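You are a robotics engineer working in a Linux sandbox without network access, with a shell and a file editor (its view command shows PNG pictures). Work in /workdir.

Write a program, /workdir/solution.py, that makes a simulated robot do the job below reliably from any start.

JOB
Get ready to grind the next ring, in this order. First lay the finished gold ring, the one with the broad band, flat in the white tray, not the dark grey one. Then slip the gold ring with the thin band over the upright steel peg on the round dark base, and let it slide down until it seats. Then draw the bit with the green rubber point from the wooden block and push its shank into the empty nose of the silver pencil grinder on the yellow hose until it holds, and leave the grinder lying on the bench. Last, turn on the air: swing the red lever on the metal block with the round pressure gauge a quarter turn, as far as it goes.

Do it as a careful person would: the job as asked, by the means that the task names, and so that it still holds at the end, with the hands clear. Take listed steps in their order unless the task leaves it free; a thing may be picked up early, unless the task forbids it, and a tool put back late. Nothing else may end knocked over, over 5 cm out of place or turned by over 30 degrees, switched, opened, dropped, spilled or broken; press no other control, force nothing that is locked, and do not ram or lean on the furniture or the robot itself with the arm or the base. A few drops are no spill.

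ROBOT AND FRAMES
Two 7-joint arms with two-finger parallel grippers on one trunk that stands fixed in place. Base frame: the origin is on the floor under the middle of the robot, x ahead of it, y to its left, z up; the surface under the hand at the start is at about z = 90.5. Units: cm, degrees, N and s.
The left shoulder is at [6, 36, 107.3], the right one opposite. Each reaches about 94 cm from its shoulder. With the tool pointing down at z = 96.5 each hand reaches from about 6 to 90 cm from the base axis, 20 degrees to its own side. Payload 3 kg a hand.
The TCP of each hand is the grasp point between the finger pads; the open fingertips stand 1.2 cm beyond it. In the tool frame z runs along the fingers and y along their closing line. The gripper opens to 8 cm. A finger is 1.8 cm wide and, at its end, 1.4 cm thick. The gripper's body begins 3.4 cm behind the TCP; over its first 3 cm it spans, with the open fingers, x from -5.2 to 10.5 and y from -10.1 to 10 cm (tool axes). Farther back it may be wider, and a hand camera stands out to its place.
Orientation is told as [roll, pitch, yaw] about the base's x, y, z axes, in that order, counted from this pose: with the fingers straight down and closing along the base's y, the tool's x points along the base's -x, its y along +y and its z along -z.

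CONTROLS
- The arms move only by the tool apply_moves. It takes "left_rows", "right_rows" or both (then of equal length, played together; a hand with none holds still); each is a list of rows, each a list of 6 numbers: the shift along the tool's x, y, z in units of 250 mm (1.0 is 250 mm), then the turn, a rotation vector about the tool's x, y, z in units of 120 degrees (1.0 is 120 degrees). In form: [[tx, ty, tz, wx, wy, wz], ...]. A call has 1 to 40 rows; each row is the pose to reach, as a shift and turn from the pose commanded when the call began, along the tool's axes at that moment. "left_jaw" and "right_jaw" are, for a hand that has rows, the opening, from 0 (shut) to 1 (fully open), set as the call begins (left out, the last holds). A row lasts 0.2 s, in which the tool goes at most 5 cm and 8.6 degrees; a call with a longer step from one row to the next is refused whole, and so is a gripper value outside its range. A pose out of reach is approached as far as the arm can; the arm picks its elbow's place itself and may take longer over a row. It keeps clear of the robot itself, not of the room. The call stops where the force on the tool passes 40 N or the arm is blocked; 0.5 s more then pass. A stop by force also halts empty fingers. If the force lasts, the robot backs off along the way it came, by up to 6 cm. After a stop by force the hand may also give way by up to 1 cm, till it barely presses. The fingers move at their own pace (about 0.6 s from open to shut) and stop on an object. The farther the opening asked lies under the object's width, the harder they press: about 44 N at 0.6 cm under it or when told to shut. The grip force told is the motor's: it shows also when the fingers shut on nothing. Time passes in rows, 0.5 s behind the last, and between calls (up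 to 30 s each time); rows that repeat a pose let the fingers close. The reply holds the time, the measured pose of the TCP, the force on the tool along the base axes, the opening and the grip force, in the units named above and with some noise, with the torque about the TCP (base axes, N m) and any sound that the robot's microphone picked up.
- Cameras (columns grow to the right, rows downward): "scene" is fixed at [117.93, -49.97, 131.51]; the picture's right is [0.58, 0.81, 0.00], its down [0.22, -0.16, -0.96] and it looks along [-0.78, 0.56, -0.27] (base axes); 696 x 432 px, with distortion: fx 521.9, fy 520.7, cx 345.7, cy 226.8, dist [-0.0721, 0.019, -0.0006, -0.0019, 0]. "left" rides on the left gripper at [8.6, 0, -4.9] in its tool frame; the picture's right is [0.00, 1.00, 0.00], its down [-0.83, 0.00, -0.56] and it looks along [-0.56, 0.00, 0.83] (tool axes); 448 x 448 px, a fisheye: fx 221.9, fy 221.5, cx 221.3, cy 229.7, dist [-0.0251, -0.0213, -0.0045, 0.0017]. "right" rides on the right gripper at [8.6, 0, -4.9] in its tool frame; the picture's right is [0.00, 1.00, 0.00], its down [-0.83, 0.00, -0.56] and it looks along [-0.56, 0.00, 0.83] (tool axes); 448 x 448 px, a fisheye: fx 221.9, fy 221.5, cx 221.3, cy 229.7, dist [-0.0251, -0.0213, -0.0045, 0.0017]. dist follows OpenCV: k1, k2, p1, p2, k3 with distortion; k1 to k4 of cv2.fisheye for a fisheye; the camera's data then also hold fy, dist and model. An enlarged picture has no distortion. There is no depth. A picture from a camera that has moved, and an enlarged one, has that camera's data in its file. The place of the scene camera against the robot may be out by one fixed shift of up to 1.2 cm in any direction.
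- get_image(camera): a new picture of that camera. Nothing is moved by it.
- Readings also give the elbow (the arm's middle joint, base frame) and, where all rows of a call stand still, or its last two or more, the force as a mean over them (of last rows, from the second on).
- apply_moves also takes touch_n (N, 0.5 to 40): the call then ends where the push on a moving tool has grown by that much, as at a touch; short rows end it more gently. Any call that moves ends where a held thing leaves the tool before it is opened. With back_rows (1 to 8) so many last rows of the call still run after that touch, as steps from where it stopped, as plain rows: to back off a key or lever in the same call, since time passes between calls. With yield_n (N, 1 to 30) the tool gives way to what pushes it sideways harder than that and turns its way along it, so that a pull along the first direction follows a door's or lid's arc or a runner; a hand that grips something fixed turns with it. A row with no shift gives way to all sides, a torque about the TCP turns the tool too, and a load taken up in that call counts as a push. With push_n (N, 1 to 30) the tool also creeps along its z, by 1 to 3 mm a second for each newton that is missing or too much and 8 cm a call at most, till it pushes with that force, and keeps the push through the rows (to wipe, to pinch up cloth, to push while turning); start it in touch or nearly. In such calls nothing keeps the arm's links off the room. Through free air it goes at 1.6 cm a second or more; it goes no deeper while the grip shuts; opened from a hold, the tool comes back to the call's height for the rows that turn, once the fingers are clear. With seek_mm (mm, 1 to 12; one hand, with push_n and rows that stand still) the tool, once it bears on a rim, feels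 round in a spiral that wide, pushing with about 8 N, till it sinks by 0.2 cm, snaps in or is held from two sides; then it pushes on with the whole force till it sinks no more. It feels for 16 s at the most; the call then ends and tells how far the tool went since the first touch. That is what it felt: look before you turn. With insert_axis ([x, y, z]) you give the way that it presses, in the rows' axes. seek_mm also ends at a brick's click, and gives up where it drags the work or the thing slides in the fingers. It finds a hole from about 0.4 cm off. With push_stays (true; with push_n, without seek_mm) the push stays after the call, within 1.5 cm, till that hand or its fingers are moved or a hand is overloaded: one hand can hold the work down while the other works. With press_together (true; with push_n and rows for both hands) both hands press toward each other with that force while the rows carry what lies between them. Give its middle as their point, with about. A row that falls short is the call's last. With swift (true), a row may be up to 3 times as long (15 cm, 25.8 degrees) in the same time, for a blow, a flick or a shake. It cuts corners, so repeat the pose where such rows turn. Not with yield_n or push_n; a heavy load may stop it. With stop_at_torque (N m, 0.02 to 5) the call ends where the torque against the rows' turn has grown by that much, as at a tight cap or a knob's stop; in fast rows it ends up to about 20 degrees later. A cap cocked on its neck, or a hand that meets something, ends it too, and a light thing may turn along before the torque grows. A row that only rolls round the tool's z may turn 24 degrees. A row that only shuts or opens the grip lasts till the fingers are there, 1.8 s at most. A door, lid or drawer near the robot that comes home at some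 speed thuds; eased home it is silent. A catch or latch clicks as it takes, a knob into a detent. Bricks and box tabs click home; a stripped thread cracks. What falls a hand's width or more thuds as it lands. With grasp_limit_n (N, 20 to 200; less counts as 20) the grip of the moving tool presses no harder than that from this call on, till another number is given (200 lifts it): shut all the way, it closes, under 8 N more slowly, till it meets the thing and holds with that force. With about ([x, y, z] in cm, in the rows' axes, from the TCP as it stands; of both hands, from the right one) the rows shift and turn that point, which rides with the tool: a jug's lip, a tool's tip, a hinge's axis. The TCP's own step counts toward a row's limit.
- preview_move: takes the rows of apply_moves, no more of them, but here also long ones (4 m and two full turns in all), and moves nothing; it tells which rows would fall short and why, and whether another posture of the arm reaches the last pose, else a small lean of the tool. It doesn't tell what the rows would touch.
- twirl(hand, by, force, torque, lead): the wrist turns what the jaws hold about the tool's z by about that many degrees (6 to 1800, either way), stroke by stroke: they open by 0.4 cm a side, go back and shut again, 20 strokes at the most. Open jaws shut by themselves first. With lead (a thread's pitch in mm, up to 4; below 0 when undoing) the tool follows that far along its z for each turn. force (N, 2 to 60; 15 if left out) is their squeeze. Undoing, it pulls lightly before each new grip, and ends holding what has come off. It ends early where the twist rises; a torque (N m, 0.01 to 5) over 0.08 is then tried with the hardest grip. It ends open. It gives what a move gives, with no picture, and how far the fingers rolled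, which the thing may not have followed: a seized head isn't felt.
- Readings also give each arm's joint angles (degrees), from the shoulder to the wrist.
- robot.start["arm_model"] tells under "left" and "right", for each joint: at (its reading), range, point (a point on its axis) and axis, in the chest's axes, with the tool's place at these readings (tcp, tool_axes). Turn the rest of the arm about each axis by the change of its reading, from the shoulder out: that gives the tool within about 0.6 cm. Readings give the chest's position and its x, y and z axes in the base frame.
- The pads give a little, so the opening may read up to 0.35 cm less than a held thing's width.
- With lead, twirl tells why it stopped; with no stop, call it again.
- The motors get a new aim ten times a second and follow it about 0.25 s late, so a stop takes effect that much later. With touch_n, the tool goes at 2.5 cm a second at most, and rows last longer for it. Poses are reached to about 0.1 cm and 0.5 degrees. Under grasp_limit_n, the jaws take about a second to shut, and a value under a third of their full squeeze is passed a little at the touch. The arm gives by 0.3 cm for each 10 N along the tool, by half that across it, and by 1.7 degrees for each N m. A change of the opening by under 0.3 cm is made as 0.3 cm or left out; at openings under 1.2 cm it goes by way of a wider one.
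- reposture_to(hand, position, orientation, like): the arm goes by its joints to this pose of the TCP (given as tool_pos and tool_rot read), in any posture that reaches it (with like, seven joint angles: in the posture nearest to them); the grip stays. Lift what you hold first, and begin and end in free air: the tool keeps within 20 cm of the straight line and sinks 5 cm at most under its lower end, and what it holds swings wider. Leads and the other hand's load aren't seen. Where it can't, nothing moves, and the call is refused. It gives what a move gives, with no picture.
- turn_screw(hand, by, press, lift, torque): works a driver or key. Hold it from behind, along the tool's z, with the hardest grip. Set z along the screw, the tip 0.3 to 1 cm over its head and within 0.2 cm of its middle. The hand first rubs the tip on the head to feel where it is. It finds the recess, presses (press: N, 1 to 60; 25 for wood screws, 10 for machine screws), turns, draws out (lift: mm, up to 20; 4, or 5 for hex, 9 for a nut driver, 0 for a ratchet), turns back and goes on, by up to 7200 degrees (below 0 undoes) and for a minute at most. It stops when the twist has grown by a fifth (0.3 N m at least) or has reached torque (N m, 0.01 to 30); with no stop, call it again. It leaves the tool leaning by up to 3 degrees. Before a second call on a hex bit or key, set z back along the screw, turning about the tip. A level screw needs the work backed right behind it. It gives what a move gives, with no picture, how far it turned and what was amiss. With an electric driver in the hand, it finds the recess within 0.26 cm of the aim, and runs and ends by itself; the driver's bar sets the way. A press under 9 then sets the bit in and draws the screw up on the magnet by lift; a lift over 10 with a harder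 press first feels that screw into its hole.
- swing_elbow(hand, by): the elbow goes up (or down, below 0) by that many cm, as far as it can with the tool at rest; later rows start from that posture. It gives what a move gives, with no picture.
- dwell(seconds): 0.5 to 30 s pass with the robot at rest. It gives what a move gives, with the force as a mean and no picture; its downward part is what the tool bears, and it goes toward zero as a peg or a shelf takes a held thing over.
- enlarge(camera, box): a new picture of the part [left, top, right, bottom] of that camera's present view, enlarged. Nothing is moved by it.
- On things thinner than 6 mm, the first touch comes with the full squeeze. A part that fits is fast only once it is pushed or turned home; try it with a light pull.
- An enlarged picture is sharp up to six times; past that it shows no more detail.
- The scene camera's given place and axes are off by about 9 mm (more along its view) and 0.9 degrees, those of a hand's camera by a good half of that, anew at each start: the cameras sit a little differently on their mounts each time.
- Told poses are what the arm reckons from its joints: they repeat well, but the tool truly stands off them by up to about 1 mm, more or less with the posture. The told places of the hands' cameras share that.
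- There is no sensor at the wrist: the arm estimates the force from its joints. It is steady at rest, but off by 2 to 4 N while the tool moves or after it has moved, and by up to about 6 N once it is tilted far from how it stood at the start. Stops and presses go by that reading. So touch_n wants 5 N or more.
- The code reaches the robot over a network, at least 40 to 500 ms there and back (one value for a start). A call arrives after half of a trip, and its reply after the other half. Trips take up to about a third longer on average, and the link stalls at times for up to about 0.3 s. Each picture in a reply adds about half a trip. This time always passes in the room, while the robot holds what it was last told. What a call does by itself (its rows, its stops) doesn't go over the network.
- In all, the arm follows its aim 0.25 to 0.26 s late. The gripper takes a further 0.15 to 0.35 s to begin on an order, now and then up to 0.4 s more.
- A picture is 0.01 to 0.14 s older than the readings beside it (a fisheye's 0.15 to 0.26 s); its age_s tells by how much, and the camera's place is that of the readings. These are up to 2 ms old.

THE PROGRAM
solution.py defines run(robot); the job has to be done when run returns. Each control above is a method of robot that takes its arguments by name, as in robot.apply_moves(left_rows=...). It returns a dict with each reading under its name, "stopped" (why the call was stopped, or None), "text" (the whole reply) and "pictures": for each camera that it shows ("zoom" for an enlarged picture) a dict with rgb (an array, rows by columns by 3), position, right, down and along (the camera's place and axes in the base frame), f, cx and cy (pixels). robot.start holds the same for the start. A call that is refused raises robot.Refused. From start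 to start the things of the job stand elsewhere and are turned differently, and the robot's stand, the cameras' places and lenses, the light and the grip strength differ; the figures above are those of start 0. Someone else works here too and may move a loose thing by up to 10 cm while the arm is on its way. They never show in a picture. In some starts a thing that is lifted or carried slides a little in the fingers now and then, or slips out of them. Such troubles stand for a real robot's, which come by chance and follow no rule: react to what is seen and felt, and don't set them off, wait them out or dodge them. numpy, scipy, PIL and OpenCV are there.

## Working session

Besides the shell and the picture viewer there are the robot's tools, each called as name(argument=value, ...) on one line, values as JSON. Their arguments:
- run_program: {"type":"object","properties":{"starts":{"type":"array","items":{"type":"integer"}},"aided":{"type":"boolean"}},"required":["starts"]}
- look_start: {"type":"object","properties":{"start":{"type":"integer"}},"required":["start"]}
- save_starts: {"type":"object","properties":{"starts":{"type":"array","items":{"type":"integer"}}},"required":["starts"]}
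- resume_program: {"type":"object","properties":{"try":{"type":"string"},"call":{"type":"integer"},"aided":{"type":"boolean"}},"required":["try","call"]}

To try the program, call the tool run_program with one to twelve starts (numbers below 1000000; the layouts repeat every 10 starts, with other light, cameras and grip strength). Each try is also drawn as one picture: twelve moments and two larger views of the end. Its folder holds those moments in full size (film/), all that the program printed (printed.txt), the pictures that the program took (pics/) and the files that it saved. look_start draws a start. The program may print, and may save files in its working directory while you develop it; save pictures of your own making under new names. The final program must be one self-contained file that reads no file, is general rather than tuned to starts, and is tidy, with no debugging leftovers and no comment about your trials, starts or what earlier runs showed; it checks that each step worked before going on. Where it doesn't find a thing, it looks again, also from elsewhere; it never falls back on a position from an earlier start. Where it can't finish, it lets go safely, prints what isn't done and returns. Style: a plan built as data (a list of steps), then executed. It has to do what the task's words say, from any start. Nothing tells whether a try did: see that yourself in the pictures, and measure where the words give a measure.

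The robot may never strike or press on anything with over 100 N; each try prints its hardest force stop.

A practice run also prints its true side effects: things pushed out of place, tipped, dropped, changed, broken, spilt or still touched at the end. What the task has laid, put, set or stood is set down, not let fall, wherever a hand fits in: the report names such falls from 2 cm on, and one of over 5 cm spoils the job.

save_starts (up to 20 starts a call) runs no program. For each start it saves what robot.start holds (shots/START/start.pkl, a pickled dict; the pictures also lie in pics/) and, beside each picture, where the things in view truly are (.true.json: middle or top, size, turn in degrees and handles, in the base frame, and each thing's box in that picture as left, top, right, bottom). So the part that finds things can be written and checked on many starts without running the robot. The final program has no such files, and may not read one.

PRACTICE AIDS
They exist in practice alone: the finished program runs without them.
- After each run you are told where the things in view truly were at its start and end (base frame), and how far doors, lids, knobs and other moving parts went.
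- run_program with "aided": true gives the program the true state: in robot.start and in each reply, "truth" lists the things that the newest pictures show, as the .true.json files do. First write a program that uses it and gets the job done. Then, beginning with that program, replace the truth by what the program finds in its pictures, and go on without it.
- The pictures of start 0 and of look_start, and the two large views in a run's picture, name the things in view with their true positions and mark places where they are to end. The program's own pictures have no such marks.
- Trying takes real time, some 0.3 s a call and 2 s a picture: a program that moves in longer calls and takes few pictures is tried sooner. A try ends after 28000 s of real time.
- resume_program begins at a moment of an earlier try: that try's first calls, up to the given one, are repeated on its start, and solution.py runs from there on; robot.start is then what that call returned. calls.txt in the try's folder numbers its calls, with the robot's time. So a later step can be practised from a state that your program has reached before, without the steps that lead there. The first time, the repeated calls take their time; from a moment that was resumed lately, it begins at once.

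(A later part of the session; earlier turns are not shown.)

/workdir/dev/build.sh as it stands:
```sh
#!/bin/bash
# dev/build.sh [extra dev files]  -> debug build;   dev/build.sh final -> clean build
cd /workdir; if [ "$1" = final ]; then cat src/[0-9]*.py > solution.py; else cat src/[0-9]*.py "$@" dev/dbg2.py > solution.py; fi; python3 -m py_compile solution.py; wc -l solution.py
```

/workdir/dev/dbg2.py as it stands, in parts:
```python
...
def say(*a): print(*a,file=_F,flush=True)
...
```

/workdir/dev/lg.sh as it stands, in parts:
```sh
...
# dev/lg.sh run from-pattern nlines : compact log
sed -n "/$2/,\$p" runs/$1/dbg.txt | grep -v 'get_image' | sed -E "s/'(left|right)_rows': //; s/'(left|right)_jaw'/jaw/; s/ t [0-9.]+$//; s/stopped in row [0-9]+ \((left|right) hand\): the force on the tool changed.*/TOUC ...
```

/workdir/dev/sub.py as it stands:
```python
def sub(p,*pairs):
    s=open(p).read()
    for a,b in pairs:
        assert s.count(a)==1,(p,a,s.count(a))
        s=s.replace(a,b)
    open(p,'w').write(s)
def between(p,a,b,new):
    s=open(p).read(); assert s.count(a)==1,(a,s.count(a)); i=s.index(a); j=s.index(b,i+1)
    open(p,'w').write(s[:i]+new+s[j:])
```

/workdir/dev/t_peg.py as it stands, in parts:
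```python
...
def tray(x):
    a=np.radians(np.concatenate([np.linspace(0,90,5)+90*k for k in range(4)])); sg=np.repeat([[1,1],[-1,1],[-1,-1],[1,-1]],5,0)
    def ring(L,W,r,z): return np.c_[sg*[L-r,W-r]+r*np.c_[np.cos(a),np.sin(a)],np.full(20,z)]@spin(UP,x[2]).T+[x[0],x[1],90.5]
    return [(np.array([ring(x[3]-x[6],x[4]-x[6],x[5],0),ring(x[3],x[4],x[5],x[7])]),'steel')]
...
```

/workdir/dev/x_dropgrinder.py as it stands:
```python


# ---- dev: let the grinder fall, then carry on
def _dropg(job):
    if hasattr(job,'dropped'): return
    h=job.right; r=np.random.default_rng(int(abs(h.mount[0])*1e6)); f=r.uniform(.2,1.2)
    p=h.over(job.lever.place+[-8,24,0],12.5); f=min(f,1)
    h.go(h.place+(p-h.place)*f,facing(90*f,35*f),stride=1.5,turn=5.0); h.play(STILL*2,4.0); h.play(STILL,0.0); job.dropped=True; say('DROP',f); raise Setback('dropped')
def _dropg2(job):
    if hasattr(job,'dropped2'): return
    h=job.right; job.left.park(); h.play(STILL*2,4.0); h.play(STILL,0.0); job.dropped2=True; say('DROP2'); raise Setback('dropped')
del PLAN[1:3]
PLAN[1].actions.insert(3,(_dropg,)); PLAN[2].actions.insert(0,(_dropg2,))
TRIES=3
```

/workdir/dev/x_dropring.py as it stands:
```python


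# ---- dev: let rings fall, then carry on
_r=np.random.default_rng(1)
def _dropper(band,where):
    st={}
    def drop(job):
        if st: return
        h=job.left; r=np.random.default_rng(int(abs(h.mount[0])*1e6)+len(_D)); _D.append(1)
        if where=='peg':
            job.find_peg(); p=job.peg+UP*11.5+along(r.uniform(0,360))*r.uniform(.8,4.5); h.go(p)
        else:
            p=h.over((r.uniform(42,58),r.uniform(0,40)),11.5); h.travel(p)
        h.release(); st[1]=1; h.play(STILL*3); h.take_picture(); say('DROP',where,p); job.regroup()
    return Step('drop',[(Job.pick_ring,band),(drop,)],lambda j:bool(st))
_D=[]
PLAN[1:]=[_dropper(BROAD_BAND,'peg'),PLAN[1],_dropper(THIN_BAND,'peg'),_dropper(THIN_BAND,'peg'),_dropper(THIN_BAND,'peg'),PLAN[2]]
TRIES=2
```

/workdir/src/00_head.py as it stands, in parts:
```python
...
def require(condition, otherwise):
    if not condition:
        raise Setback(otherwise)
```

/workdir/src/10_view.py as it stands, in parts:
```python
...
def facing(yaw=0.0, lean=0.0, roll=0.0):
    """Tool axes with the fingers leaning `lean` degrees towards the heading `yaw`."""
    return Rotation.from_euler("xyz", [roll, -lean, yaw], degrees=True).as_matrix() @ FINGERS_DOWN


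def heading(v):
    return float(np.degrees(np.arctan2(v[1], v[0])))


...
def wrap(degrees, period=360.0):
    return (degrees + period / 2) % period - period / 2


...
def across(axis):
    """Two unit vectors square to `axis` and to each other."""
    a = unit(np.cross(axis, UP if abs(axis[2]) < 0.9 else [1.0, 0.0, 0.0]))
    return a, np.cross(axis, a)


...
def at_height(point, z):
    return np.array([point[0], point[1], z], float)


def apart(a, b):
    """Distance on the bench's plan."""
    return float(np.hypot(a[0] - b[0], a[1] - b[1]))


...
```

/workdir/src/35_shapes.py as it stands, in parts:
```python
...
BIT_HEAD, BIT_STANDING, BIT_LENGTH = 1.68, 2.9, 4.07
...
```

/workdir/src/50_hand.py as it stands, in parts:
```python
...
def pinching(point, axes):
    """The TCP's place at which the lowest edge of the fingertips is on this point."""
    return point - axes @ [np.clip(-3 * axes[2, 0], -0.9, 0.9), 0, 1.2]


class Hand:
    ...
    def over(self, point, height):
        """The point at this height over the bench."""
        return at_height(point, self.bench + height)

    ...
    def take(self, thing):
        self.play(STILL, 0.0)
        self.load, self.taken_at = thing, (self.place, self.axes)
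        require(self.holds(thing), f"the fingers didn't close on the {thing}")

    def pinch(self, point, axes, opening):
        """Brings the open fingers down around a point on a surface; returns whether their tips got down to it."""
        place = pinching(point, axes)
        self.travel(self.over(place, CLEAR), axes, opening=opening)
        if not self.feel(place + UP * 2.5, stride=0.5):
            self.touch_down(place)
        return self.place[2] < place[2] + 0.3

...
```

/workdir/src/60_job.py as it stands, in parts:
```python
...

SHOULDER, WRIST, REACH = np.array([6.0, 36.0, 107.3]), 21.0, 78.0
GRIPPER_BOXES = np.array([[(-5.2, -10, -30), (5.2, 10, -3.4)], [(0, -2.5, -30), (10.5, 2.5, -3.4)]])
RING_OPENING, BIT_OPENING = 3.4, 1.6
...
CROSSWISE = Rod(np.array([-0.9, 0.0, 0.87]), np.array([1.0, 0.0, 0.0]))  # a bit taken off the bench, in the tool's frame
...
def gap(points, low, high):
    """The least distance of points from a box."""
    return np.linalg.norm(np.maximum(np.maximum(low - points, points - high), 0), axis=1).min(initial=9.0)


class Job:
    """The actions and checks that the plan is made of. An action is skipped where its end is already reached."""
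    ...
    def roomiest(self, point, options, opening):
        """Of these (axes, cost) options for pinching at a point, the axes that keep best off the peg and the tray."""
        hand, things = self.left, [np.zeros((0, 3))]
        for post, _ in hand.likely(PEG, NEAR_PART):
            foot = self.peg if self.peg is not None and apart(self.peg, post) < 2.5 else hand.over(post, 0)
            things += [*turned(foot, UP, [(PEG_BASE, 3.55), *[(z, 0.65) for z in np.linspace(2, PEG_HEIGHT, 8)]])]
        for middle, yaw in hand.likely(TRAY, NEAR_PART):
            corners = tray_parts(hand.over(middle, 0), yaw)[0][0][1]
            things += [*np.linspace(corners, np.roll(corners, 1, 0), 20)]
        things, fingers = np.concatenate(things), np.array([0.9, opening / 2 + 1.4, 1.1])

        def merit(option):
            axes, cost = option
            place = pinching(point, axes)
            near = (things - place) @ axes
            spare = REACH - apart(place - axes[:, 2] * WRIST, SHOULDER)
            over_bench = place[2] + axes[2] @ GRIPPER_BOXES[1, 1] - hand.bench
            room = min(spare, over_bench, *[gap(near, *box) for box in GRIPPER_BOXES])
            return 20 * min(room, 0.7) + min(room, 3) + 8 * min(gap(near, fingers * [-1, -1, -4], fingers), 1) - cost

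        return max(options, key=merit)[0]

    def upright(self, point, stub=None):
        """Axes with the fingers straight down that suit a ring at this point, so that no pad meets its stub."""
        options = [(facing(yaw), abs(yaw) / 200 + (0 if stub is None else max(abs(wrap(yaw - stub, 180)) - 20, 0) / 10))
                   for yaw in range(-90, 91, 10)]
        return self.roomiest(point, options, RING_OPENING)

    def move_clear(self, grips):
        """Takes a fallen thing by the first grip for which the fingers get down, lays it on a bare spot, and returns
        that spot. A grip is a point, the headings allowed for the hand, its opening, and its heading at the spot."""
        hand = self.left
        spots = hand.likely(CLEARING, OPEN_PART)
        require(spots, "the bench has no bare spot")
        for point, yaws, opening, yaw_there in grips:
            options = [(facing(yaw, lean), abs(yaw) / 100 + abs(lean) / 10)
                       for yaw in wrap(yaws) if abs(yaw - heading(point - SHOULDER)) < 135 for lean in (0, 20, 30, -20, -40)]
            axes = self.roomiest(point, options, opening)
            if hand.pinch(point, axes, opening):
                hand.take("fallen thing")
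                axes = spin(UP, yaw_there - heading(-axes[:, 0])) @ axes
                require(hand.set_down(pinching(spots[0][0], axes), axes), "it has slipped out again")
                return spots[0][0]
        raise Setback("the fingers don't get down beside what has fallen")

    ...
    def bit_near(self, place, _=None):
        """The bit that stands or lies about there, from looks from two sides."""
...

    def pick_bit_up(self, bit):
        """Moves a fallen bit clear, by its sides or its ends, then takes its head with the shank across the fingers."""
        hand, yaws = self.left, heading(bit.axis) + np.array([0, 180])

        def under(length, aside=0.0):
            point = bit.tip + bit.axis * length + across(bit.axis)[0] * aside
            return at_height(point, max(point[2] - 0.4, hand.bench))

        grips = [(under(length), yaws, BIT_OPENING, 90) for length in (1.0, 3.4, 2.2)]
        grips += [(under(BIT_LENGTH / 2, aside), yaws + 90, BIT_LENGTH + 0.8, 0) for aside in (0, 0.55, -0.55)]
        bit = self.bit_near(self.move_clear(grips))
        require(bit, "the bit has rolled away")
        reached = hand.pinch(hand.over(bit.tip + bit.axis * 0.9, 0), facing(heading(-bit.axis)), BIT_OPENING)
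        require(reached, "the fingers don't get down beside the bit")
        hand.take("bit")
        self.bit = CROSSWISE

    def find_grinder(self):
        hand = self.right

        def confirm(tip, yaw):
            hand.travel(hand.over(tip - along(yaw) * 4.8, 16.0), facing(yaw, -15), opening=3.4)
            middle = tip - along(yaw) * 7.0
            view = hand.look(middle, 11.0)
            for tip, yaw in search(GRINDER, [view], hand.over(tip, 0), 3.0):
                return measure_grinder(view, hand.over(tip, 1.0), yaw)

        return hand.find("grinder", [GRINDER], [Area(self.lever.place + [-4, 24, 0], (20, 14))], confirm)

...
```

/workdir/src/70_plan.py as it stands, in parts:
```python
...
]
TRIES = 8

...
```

run_program(starts=[54,52,31,55], aided=true)

```text
start 54: the program ran to its end; ended at 631 s after 287 calls; force stops 0; side effects: none; picture: runs/027_start54/film.png
truly, at the start (base frame, cm): broad cast ring middle [48.1, 15.8, 90.8], turned -10.0 degrees; white ring tray top [51.1, 47.1, 90.8], turned -98.0 degrees; rough ring middle [41.5, 20.6, 90.7], turned -155.0 degrees; steel ring peg top [48.7, -8.0, 94.4], turned 92.0 degrees; pencil air grinder middle [62.5, -10.2, 91.5], turned 80.0 degrees; red air cock middle [69.0, -33.7, 96.7], turned to 0.0 degrees (shut 0.0, open 90.0); steel ring peg middle [48.7, -8.0, 94.7], turned 92.0 degrees; knurled throttle collar middle [60.2, -10.1, 91.4], turned to 0.0 degrees (shut 0.0, open 90.0); yellow grinder hose middle [71.3, -21.8, 91.8]; blow gun trigger middle [67.2, -1.3, 91.4], turned to -0.0 degrees (shut 0.0, open 14.0); blue blow gun middle [69.6, 1.5, 91.4], turned 90.0 degrees; blue blow gun hose middle [76.8, -9.8, 91.0]; wooden ring stick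 middle [66.8, 26.0, 91.6], turned 94.0 degrees; cotton polishing mop middle [71.0, -50.5, 102.0], turned to 0.0 degrees (shut 0.0, open 360.0); white ring tray middle [51.1, 47.1, 91.3], turned -98.0 degrees
truly, at the end (base frame, cm): broad cast ring middle [48.1, 15.8, 90.8], turned -10.0 degrees; white ring tray top [51.1, 47.1, 90.8], turned -98.0 degrees; rough ring middle [41.5, 20.6, 90.7], turned -155.0 degrees; steel ring peg top [48.7, -8.0, 94.4], turned 92.0 degrees; pencil air grinder middle [62.5, -10.4, 91.4], turned 79.0 degrees; red air cock middle [69.0, -33.7, 96.7], turned to 0.0 degrees (shut 0.0, open 90.0); white ring tray middle [51.1, 47.1, 91.3], turned -98.0 degrees; wooden ring stick middle [66.8, 26.0, 91.6], turned 94.0 degrees; vice jaw middle [38.2, -62.0, 97.5], slid to -0.0 (shut 0.0, open 8.0); yellow polishing cloth middle [75.2, 40.3, 90.6], its own corners [[84.0, 31.8, 90.6], [83.6, 48.6, 90.7], [66.9, 48.4, 90.8], [67.2, 31.7, 90.6]], 100% lying open; red rouge bar middle [75.0, 19.0, 91.6], turned 100.0 degrees; vice screw bar middle [30.7, -62.0, 95.1], turned to -0.0 degrees (shut 0.0, open 200.0); cotton polishing mop middle [71.0, -50.5, 102.0], turned to 0.0 degrees (shut 0.0, open 360.0); white felt bob middle [81.0, 10.1, 93.5], turned 90.0 degrees; press ram middle [88.0, 56.0, 104.2], slid to 0.0 (shut 0.0, open 4.2); blow gun trigger middle [67.2, -1.3, 91.4], turned to -0.0 degrees (shut 0.0, open 14.0)
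truly, parts that move: red air cock turns from 0 (shut) to 90 (open) degrees: 0 at the start, 0 to 0 on the way, 0 at the end; knurled throttle collar turns from 0 (shut) to 90 (open) degrees: 0 at the start, 0 to 0 on the way, -0 at the end; blow gun trigger turns from 0 (shut) to 14 (open) degrees: -0 at the start, -0 to -0 on the way, -0 at the end; cotton polishing mop turns from 0 (shut) to 360 (open) degrees: 0 at the start, 0 to 0 on the way, 0 at the end; vice jaw slides from 0 (shut) to 80 (open) mm: -0 at the start, -0 to -0 on the way, -0 at the end; vice screw bar turns from 0 (shut) to 200 (open) degrees: -0 at the start, -0 to -0 on the way, -0 at the end; press ram slides from 0 (shut) to 42 (open) mm: 0 at the start, 0 to 0 on the way, 0 at the end; bench scale tare button slides from 0 (shut) to 2 (open) mm: -0 at the start, -0 to -0 on the way, -0 at the end
Setback while trying to push the green bit into the grinder's nose: the left hand stopped: stopped in row 8 (left hand): the held thing left the tool; the commanded pose is now the measured one
Setback while trying to push the green bit into the grinder's nose: the left hand stopped: stopped in row 10 (left hand): the held thing left the tool; the commanded pose is now the measured one
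Setback while trying to push the green bit into the grinder's nose: the left hand stopped: stopped in row 8 (left hand): the held thing left the tool; the commanded pose is now the measured one
Setback while trying to push the green bit into the grinder's nose: the left hand stopped: stopped in row 6 (left hand): the held thing left the tool; the commanded pose is now the measured one
Setback while trying to push the green bit into the grinder's nose: it has slipped out again
All done.

start 52: the program ran to its end; ended at 176 s after 106 calls; force stops 0; side effects: none; picture: runs/027_start52/film.png
truly, at the start (base frame, cm): broad cast ring middle [57.4, 31.4, 90.8], turned 157.0 degrees; white ring tray top [53.0, 48.7, 90.8], turned -6.0 degrees; rough ring middle [52.5, 29.2, 90.7], turned 154.0 degrees; steel ring peg top [46.7, 4.6, 94.4], turned 23.0 degrees; pencil air grinder middle [67.5, -5.2, 91.5], turned 80.0 degrees; red air cock middle [74.0, -28.7, 96.7], turned to 0.0 degrees (shut 0.0, open 90.0); cotton polishing mop middle [76.0, -45.5, 102.0], turned to 0.0 degrees (shut 0.0, open 360.0); steel ring peg middle [46.7, 4.6, 94.7], turned 23.0 degrees; yellow grinder hose middle [76.3, -16.8, 91.8]; knurled throttle collar middle [65.2, -5.1, 91.4], turned to 0.0 degrees (shut 0.0, open 90.0); wooden ring stick middle [71.8, 31.0, 91.6], turned 94.0 degrees; white ring tray middle [53.0, 48.7, 91.3], turned -6.0 degrees; blue blow gun hose middle [81.8, -4.8, 91.0]; blow gun trigger middle [72.2, 3.7, 91.4], turned to -0.0 degrees (shut 0.0, open 14.0); blue blow gun middle [74.6, 6.5, 91.4], turned 90.0 degrees; red rouge bar middle [80.0, 24.0, 91.6], turned 100.0 degrees
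truly, at the end (base frame, cm): broad cast ring middle [57.4, 31.4, 90.8], turned 157.0 degrees; white ring tray top [53.0, 48.7, 90.8], turned -6.0 degrees; rough ring middle [52.5, 29.2, 90.7], turned 154.0 degrees; steel ring peg top [46.7, 4.6, 94.4], turned 23.0 degrees; pencil air grinder middle [67.8, -5.0, 91.5], turned 80.0 degrees; red air cock middle [74.0, -28.7, 96.7], turned to 0.0 degrees (shut 0.0, open 90.0); white ring tray middle [53.0, 48.7, 91.3], turned -6.0 degrees; vice jaw middle [43.2, -57.0, 97.5], slid to -0.0 (shut 0.0, open 8.0); wooden ring stick middle [71.8, 31.0, 91.6], turned 94.0 degrees; vice screw bar middle [35.7, -57.0, 95.1], turned to -0.0 degrees (shut 0.0, open 200.0); red rouge bar middle [80.0, 24.0, 91.6], turned 100.0 degrees; steel ring peg middle [46.7, 4.6, 94.7], turned 23.0 degrees; yellow polishing cloth middle [80.2, 45.3, 90.6], its own corners [[89.0, 36.8, 90.6], [88.6, 53.6, 90.7], [71.9, 53.4, 90.8], [72.2, 36.7, 90.6]], 100% lying open; cotton polishing mop middle [76.0, -45.5, 102.0], turned to 0.0 degrees (shut 0.0, open 360.0); blow gun trigger middle [72.2, 3.7, 91.4], turned to -0.0 degrees (shut 0.0, open 14.0); white felt bob middle [86.1, 15.5, 93.5], turned 91.0 degrees
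truly, parts that move: red air cock turns from 0 (shut) to 90 (open) degrees: 0 at the start, 0 to 0 on the way, 0 at the end; cotton polishing mop turns from 0 (shut) to 360 (open) degrees: 0 at the start, 0 to 0 on the way, 0 at the end; knurled throttle collar turns from 0 (shut) to 90 (open) degrees: 0 at the start, 0 to 0 on the way, 0 at the end; blow gun trigger turns from 0 (shut) to 14 (open) degrees: -0 at the start, -0 to -0 on the way, -0 at the end; vice jaw slides from 0 (shut) to 80 (open) mm: -0 at the start, -0 to -0 on the way, -0 at the end; vice screw bar turns from 0 (shut) to 200 (open) degrees: -0 at the start, -0 to -0 on the way, -0 at the end; press ram slides from 0 (shut) to 42 (open) mm: 0 at the start, 0 to 0 on the way, 0 at the end
All done.

start 31: the program ran to its end; ended at 184 s after 106 calls; force stops 0; side effects: none; picture: runs/027_start31/film.png
truly, at the start (base frame, cm): broad cast ring middle [33.7, 30.2, 90.8], turned 93.0 degrees; white ring tray top [41.9, 50.5, 90.8], turned -162.0 degrees; rough ring middle [42.9, 15.4, 90.7], turned -112.0 degrees; steel ring peg top [38.4, 5.8, 94.4], turned -19.0 degrees; pencil air grinder middle [57.5, -0.2, 91.5], turned 80.0 degrees; red air cock middle [64.0, -23.8, 96.7], turned to 0.0 degrees (shut 0.0, open 90.0); cotton polishing mop middle [66.0, -40.6, 102.0], turned to 0.0 degrees (shut 0.0, open 360.0); yellow grinder hose middle [66.2, -11.8, 91.8]; knurled throttle collar middle [55.2, -0.1, 91.4], turned to 0.0 degrees (shut 0.0, open 90.0); wooden ring stick middle [61.8, 36.0, 91.6], turned 94.0 degrees; red rouge bar middle [70.0, 29.0, 91.6], turned 100.0 degrees; steel ring peg middle [38.4, 5.8, 94.7], turned -19.0 degrees; white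 felt bob middle [76.0, 20.0, 93.5], turned 90.0 degrees; blow gun trigger middle [62.2, 8.7, 91.4], turned to -0.0 degrees (shut 0.0, open 14.0); blue blow gun hose middle [71.8, 0.2, 91.0]; blue blow gun middle [64.6, 11.5, 91.4], turned 90.0 degrees
truly, at the end (base frame, cm): broad cast ring middle [33.7, 30.2, 90.8], turned 93.0 degrees; white ring tray top [41.9, 50.5, 90.8], turned -162.0 degrees; rough ring middle [42.9, 15.4, 90.7], turned -112.0 degrees; steel ring peg top [38.4, 5.8, 94.4], turned -19.0 degrees; pencil air grinder middle [57.5, -0.8, 91.4], turned 84.0 degrees; red air cock middle [64.0, -23.8, 96.7], turned to 0.0 degrees (shut 0.0, open 90.0); wooden ring stick middle [61.8, 36.0, 91.6], turned 94.0 degrees; red rouge bar middle [70.0, 29.0, 91.6], turned 100.0 degrees; vice jaw middle [33.2, -52.0, 97.5], slid to -0.0 (shut 0.0, open 8.0); white ring tray middle [41.9, 50.5, 91.3], turned -162.0 degrees; cotton polishing mop middle [66.0, -40.6, 102.0], turned to 0.0 degrees (shut 0.0, open 360.0); yellow polishing cloth middle [70.2, 50.2, 90.6], its own corners [[79.0, 41.8, 90.6], [78.6, 58.5, 90.7], [61.9, 58.3, 90.8], [62.2, 41.7, 90.6]], 100% lying open; vice screw bar middle [25.7, -52.0, 95.1], turned to -0.0 degrees (shut 0.0, open 200.0); white felt bob middle [76.1, 20.1, 93.5], turned 90.0 degrees; blow gun trigger middle [62.2, 8.7, 91.4], turned to -0.0 degrees (shut 0.0, open 14.0); blue blow gun middle [64.6, 11.5, 91.4], turned 90.0 degrees
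truly, parts that move: red air cock turns from 0 (shut) to 90 (open) degrees: 0 at the start, 0 to 0 on the way, 0 at the end; cotton polishing mop turns from 0 (shut) to 360 (open) degrees: 0 at the start, 0 to 0 on the way, 0 at the end; knurled throttle collar turns from 0 (shut) to 90 (open) degrees: 0 at the start, 0 to 0 on the way, 0 at the end; blow gun trigger turns from 0 (shut) to 14 (open) degrees: -0 at the start, -0 to -0 on the way, -0 at the end; vice jaw slides from 0 (shut) to 80 (open) mm: -0 at the start, -0 to -0 on the way, -0 at the end; vice screw bar turns from 0 (shut) to 200 (open) degrees: -0 at the start, -0 to -0 on the way, -0 at the end
All done.

start 55: the program ran to its end; ended at 206 s after 103 calls; force stops 0; side effects: none; picture: runs/027_start55/film.png
truly, at the start (base frame, cm): broad cast ring middle [57.8, 10.7, 90.8], turned 71.0 degrees; white ring tray top [47.9, 37.8, 90.8], turned 154.0 degrees; rough ring middle [48.5, 21.4, 90.7], turned 154.0 degrees; steel ring peg top [45.6, 8.4, 94.4], turned 77.0 degrees; pencil air grinder middle [62.5, -5.2, 91.5], turned 80.0 degrees; red air cock middle [69.0, -28.8, 96.7], turned to 0.0 degrees (shut 0.0, open 90.0); white ring tray middle [47.9, 37.8, 91.3], turned 154.0 degrees; wooden ring stick middle [66.8, 31.0, 91.6], turned 94.0 degrees; red rouge bar middle [75.0, 24.0, 91.6], turned 100.0 degrees; steel ring peg middle [45.6, 8.4, 94.7], turned 77.0 degrees; yellow polishing cloth middle [75.2, 45.2, 90.6], its own corners [[84.0, 36.8, 90.6], [83.6, 53.5, 90.7], [66.9, 53.3, 90.8], [67.2, 36.7, 90.6]], 100% lying open; knurled throttle collar middle [60.2, -5.1, 91.4], turned to 0.0 degrees (shut 0.0, open 90.0); white felt bob middle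 [81.0, 15.0, 93.5], turned 90.0 degrees; yellow grinder hose middle [71.2, -16.8, 91.8]; blow gun trigger middle [67.2, 3.7, 91.4], turned to -0.0 degrees (shut 0.0, open 14.0)
truly, at the end (base frame, cm): broad cast ring middle [57.8, 10.7, 90.8], turned 71.0 degrees; white ring tray top [47.9, 37.8, 90.8], turned 154.0 degrees; rough ring middle [48.5, 21.4, 90.7], turned 154.0 degrees; steel ring peg top [45.6, 8.4, 94.4], turned 77.0 degrees; pencil air grinder middle [62.3, -5.1, 91.5], turned 79.0 degrees; red air cock middle [69.0, -28.8, 96.7], turned to 0.0 degrees (shut 0.0, open 90.0); white ring tray middle [47.9, 37.8, 91.3], turned 154.0 degrees; wooden ring stick middle [66.8, 31.0, 91.6], turned 94.0 degrees; vice jaw middle [38.2, -57.0, 97.5], slid to -0.0 (shut 0.0, open 8.0); red rouge bar middle [75.0, 24.0, 91.6], turned 100.0 degrees; vice screw bar middle [30.7, -57.0, 95.1], turned to -0.0 degrees (shut 0.0, open 200.0); steel ring peg middle [45.6, 8.4, 94.7], turned 77.0 degrees; yellow polishing cloth middle [75.2, 45.2, 90.6], its own corners [[84.0, 36.8, 90.6], [83.6, 53.5, 90.7], [66.9, 53.3, 90.8], [67.2, 36.7, 90.6]], 100% lying open; cotton polishing mop middle [71.0, -45.6, 102.0], turned to 0.0 degrees (shut 0.0, open 360.0); white felt bob middle [81.1, 15.3, 93.5], turned 92.0 degrees; blow gun trigger middle [67.2, 3.7, 91.4], turned to -0.0 degrees (shut 0.0, open 14.0)
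truly, parts that move: red air cock turns from 0 (shut) to 90 (open) degrees: 0 at the start, 0 to 0 on the way, 0 at the end; knurled throttle collar turns from 0 (shut) to 90 (open) degrees: 0 at the start, 0 to 0 on the way, 0 at the end; blow gun trigger turns from 0 (shut) to 14 (open) degrees: -0 at the start, -0 to -0 on the way, -0 at the end; vice jaw slides from 0 (shut) to 80 (open) mm: -0 at the start, -0 to -0 on the way, -0 at the end; vice screw bar turns from 0 (shut) to 200 (open) degrees: -0 at the start, -0 to -0 on the way, -0 at the end; cotton polishing mop turns from 0 (shut) to 360 (open) degrees: 0 at the start, 0 to 0 on the way, 0 at the end; press ram slides from 0 (shut) to 42 (open) mm: 0 at the start, 0 to 0 on the way, 0 at the end
All done.
```

```bash
cd /workdir && grep -h 'DEPTH' runs/027_*/dbg.txt; grep -E '^[0-9]+ L.*(jaw.: 0.0|left the tool)|!!!|T green' runs/027_start54/dbg.txt | sed -E "s/'(left|right)_rows': //; s/'(left|right)_jaw'/jaw/; s/; the commanded pose is now the measured one//; s/stopped in row//" | awk '/T green/{last=$0; if(p){print; p=0}; next} {if($0~/left the tool/ && $0!~/!!!/) print last; if($0!~/!!!/) {print; p=1}}' | cut -c1-170
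```

```text
   DEPTH 0.24
   DEPTH 0.40
   DEPTH 0.35
   DEPTH 0.23
63 L {3, jaw: 0.0} [81.15, 4.27, 94.82] [-0.2, -22.1, -23.1] F[1.4, -1.2, 1.1] w0.56   t 104.8
      T green rubber point [81.2, 4.3, 93.6] 1
      T green rubber point [81.2, 4.3, 93.6] 1
64 L {8} [81.25, 4.25, 97.81] [-0.2, -22.1, -23.1] F[-0.8, -2.4, 0.2] w0.0  8 (left hand): the held thing left the tool  t 107.2
      T green rubber point [78.5, 2.4, 90.9] 86
93 L {3, jaw: 0.0} [79.18, 0.52, 92.05] [0.0, -20.0, -73.3] F[1.7, 0.0, 3.5] w0.18   t 173.9
      T green rubber point [78.6, 2.3, 90.8] 90
112 L {3, jaw: 0.0} [50.88, 5.92, 91.73] [0.1, 0.1, -90.0] F[1.2, -0.3, 1.6] w0.51   t 230.7
      T green rubber point [50.9, 7.1, 90.9] 90
      T green rubber point [50.9, 7.1, 109.9] 90
115 L {14} [51.63, 26.17, 111.62] [-0.2, -0.2, -25.2] F[1.2, -0.3, 0.3] w0.0  10 (left hand): the held thing left the tool thud t 237.3
      T green rubber point [36.8, 32.3, 90.5] 51
134 L {3, jaw: 0.0} [37.17, 32.05, 91.72] [-0.2, -0.2, -31.2] F[0.9, -0.1, -1.3] w0.51   t 275.5
      T green rubber point [36.8, 32.3, 90.2] 0
152 L {3, jaw: 0.0} [53.87, 25.18, 91.73] [0.0, 0.3, 63.7] F[1.5, 0.8, 1.2] w0.51   t 325.2
      T green rubber point [53.3, 24.0, 90.9] 90
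      T green rubber point [53.3, 24.0, 90.9] 90
153 L {8} [53.86, 25.12, 104.79] [0.0, 0.2, 63.6] F[0.4, -1.7, -1.2] w0.0  8 (left hand): the held thing left the tool thud t 327.4
      T green rubber point [53.8, 23.3, 91.2] 92
176 L {3, jaw: 0.0} [53.75, 23.09, 91.71] [-0.3, -0.3, 62.6] F[1.1, -0.9, 0.2] w0.51   t 371.7
      T green rubber point [54.2, 24.0, 91.0] 90
      T green rubber point [54.2, 24.0, 91.0] 90
177 L {7} [53.71, 23.12, 101.61] [-0.1, -0.1, 62.6] F[-0.2, -0.6, -0.9] w0.0  6 (left hand): the held thing left the tool  t 373.6
      T green rubber point [57.3, 31.0, 90.8] 91
201 L {3, jaw: 0.0} [57.69, 32.08, 91.71] [-0.3, 0.2, 69.1] F[0.3, -0.7, 0.2] w0.51   t 420.4
      T green rubber point [57.3, 31.0, 90.9] 89
      T green rubber point [50.0, 7.1, 102.0] 89
204 L {'touch_n': 8.0, 27} [50.02, 8.33, 94.73] [0.2, -0.2, 89.9] F[-0.3, -0.1, 1.7] w0.0  21 (left hand): the held thing left the tool  t 430.4
      T green rubber point [50.0, 3.4, 90.8] 90
229 L {3, jaw: 0.0} [50.31, 4.31, 91.73] [-0.3, 0.2, -100.3] F[0.9, 0.1, -0.1] w0.5   t 482.6
      T green rubber point [50.1, 3.2, 91.0] 89
245 L {3, jaw: 0.0} [52.84, 22.04, 91.73] [-0.3, -0.1, -91.4] F[-0.5, 0.2, 0.4] w0.5   t 531.9
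      T green rubber point [52.8, 23.1, 91.0] 90
```

```bash
cd /workdir && python3 - <<'E'
exec(open('dev/sub.py').read())
p='src/60_job.py'
sub(p,('''        """Of these (axes, cost) options for pinching at a point, the axes that keep best off the peg and the tray."""''',
'''        """Of these (axes, cost) options for pinching at a point, the axes that keep best within reach and off the peg
        and the tray, and whether they leave room enough."""'''),
('''        def merit(option):
            axes, cost = option
            place = pinching(point, axes)
            near = (things - place) @ axes
            spare = REACH - apart(place - axes[:, 2] * WRIST, SHOULDER)
            over_bench = place[2] + axes[2] @ GRIPPER_BOXES[1, 1] - hand.bench
            room = min(spare, over_bench, *[gap(near, *box) for box in GRIPPER_BOXES])
            return 20 * min(room, 0.7) + min(room, 3) + 8 * min(gap(near, fingers * [-1, -1, -4], fingers), 1) - cost

        return max(options, key=merit)[0]
''','''        def merit(option):
            axes, cost = option
            place = pinching(point, axes)
            near = (things - place) @ axes
            reach = REACH - apart(place - axes[:, 2] * WRIST, SHOULDER)
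            twist = TWIST - abs(heading(-axes[:, 0]) - heading(point - SHOULDER))
            over_bench = place[2] + axes[2] @ GRIPPER_BOXES[1, 1] - hand.bench
            room = min(reach, twist, over_bench, *[gap(near, *box) for box in GRIPPER_BOXES])
            return 20 * min(room, 0.7) + min(room, 3) + 8 * min(gap(near, fingers * [-1, -1, -4], fingers), 1) - cost

        best = max(options, key=merit)
        return best[0], merit(best) > 19
'''),
('return self.roomiest(point, options, RING_OPENING)','return self.roomiest(point, options, RING_OPENING)[0]'),
('''            options = [(facing(yaw, lean), abs(yaw) / 100 + abs(lean) / 10)
                       for yaw in wrap(yaws) if abs(yaw - heading(point - SHOULDER)) < 135 for lean in (0, 20, 30, -20, -40)]
            axes = self.roomiest(point, options, opening)
''','''            options = [(facing(yaw, lean), abs(yaw) / 100 + abs(lean) / 10)
                       for yaw, lean in product(wrap(yaws), (0, 20, 30, -20, -40))]
            axes, _ = self.roomiest(point, options, opening)
'''),
('SHOULDER, WRIST, REACH = np.array([6.0, 36.0, 107.3]), 21.0, 78.0','SHOULDER, WRIST, REACH, TWIST = np.array([6.0, 36.0, 107.3]), 21.0, 78.0, 138.0'))
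between(p,'    def pick_bit_up(self, bit):','    def find_grinder(self):','''    def straddle_head(self, bit):
        """Brings the fingers down beside a lying bit's head, shank across them; returns whether there is room to."""
        head = self.left.over(bit.tip + bit.axis * 0.9, 0)
        axes, roomy = self.roomiest(head, [(facing(heading(-bit.axis)), 0)], BIT_OPENING)
        flat = abs(bit.axis[2]) < 0.08 and bit.tip[2] < head[2] + 0.55
        return roomy and flat and self.left.pinch(head, axes, BIT_OPENING)

    def pick_bit_up(self, bit):
        """Takes a fallen bit by its head. If it lies badly, it is first moved clear, by its sides or its ends."""
        hand, yaws = self.left, heading(bit.axis) + np.array([0, 180])

        def under(length, aside=0.0):
            point = bit.tip + bit.axis * length + across(bit.axis)[0] * aside
            return at_height(point, max(point[2] - 0.4, hand.bench))

        if not self.straddle_head(bit):
            grips = [(under(length), yaws, BIT_OPENING, 90) for length in (1.0, 3.4, 2.2)]
            grips += [(under(BIT_LENGTH / 2, aside), yaws + 90, BIT_LENGTH + 0.8, 0) for aside in (0, 0.55, -0.55)]
            moved = self.bit_near(self.move_clear(grips))
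            require(moved and self.straddle_head(moved), "the bit has rolled away")
        hand.take("bit")
        self.bit = CROSSWISE

''')
sub('src/70_plan.py',('TRIES = 8','TRIES = 10'))
E
cat dev/x_dropbit.py; grep -n 'measure_bit\|green_spot' runs/027_start54/dbg.txt | sed -E 's/( q[0-9.]+){3,}/ q../' | cut -c1-120
```

```text
# ---- dev: let the bit fall somewhere, then carry on
def _drop(job):
    h=job.left; r=np.random.default_rng(int(abs(h.lens['f'])*1000))
    p=h.over(job.lever.place+[r.uniform(-18,4),r.uniform(26,55),0],r.uniform(11,19))
    h.go(p,facing(r.uniform(-30,30),r.uniform(-10,20),r.uniform(-55,0))); h.release(); say('DROP',p); job.regroup(); job.dropped=True
PLAN[1:3]=[Step('drop',[(Job.find_air_block,),(Job.take_bit,),(_drop,)],lambda j:hasattr(j,'dropped'))]
del PLAN[-1]
TRIES=3
68:    green_spot [81.2   4.1  94.58]
69: q0.97    measure_bit ([81.26  4.15 95.58] [-0.06 -0.05 -1.  ])
72: q0.99    measure_bit ([81.19  4.3  95.56] [-0.06 -0.05 -1.  ])
99:    green_spot [78.28  3.26 90.91]
104:    green_spot [78.31  3.26 90.81]
105: q..    measure_bit ([78.07  4.19 90.79] [ 0.28 -0.96 -0.05])
137:    green_spot [50.92  5.96 90.84]
142:    green_spot [50.89  5.99 90.84]
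143: q..    measure_bit ([50.89  5.04 90.87] [-0.    1.   -0.02])
176:    green_spot [36.86 32.3  91.08]
177: q..    measure_bit ([38.07 31.54 90.65] [-0.86  0.52  0.02])
201:    green_spot [53.95 24.99 90.78]
206:    green_spot [53.95 24.96 90.78]
207: q..    measure_bit ([54.26 25.94 90.98] [-0.44 -0.9   0.01])
235:    green_spot [53.71 23.02 90.84]
240:    green_spot [53.73 23.06 90.84]
241: q..    measure_bit ([53.27 22.2  90.85] [ 0.46  0.89 -0.  ])
273:    green_spot [57.71 32.04 90.78]
278:    green_spot [57.77 32.06 90.72]
279: q..    measure_bit ([58.04 32.99 90.81] [-0.35 -0.93  0.03])
315:    green_spot [50.24  4.44 90.86]
320:    green_spot [50.28  4.42 90.82]
321: q..    measure_bit ([50.49  5.35 90.75] [-0.18 -0.98  0.01])
348:    green_spot [52.84 22.01 90.8 ]
349: q..    measure_bit ([52.8  21.05 90.83] [ 0.03  1.   -0.01])
```

```bash
cd /workdir && sed -i '/^TRIES=3/d' dev/x_dropbit.py dev/x_dropring.py dev/x_dropgrinder.py && cat >> dev/x_dropbit.py <<'E'
_fb=Job.find_bore
def _fb2(job,axes):
    try: _fb(job,axes)
    finally: say('   DEPTH %.2f'%job.last_depth)
Job.find_bore=_fb2
E
sed -i 's/^PLAN\[1:3\]=/PLAN[1:3]=/' dev/x_dropbit.py; dev/build.sh dev/x_dropbit.py
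```

```text
1564 solution.py
```

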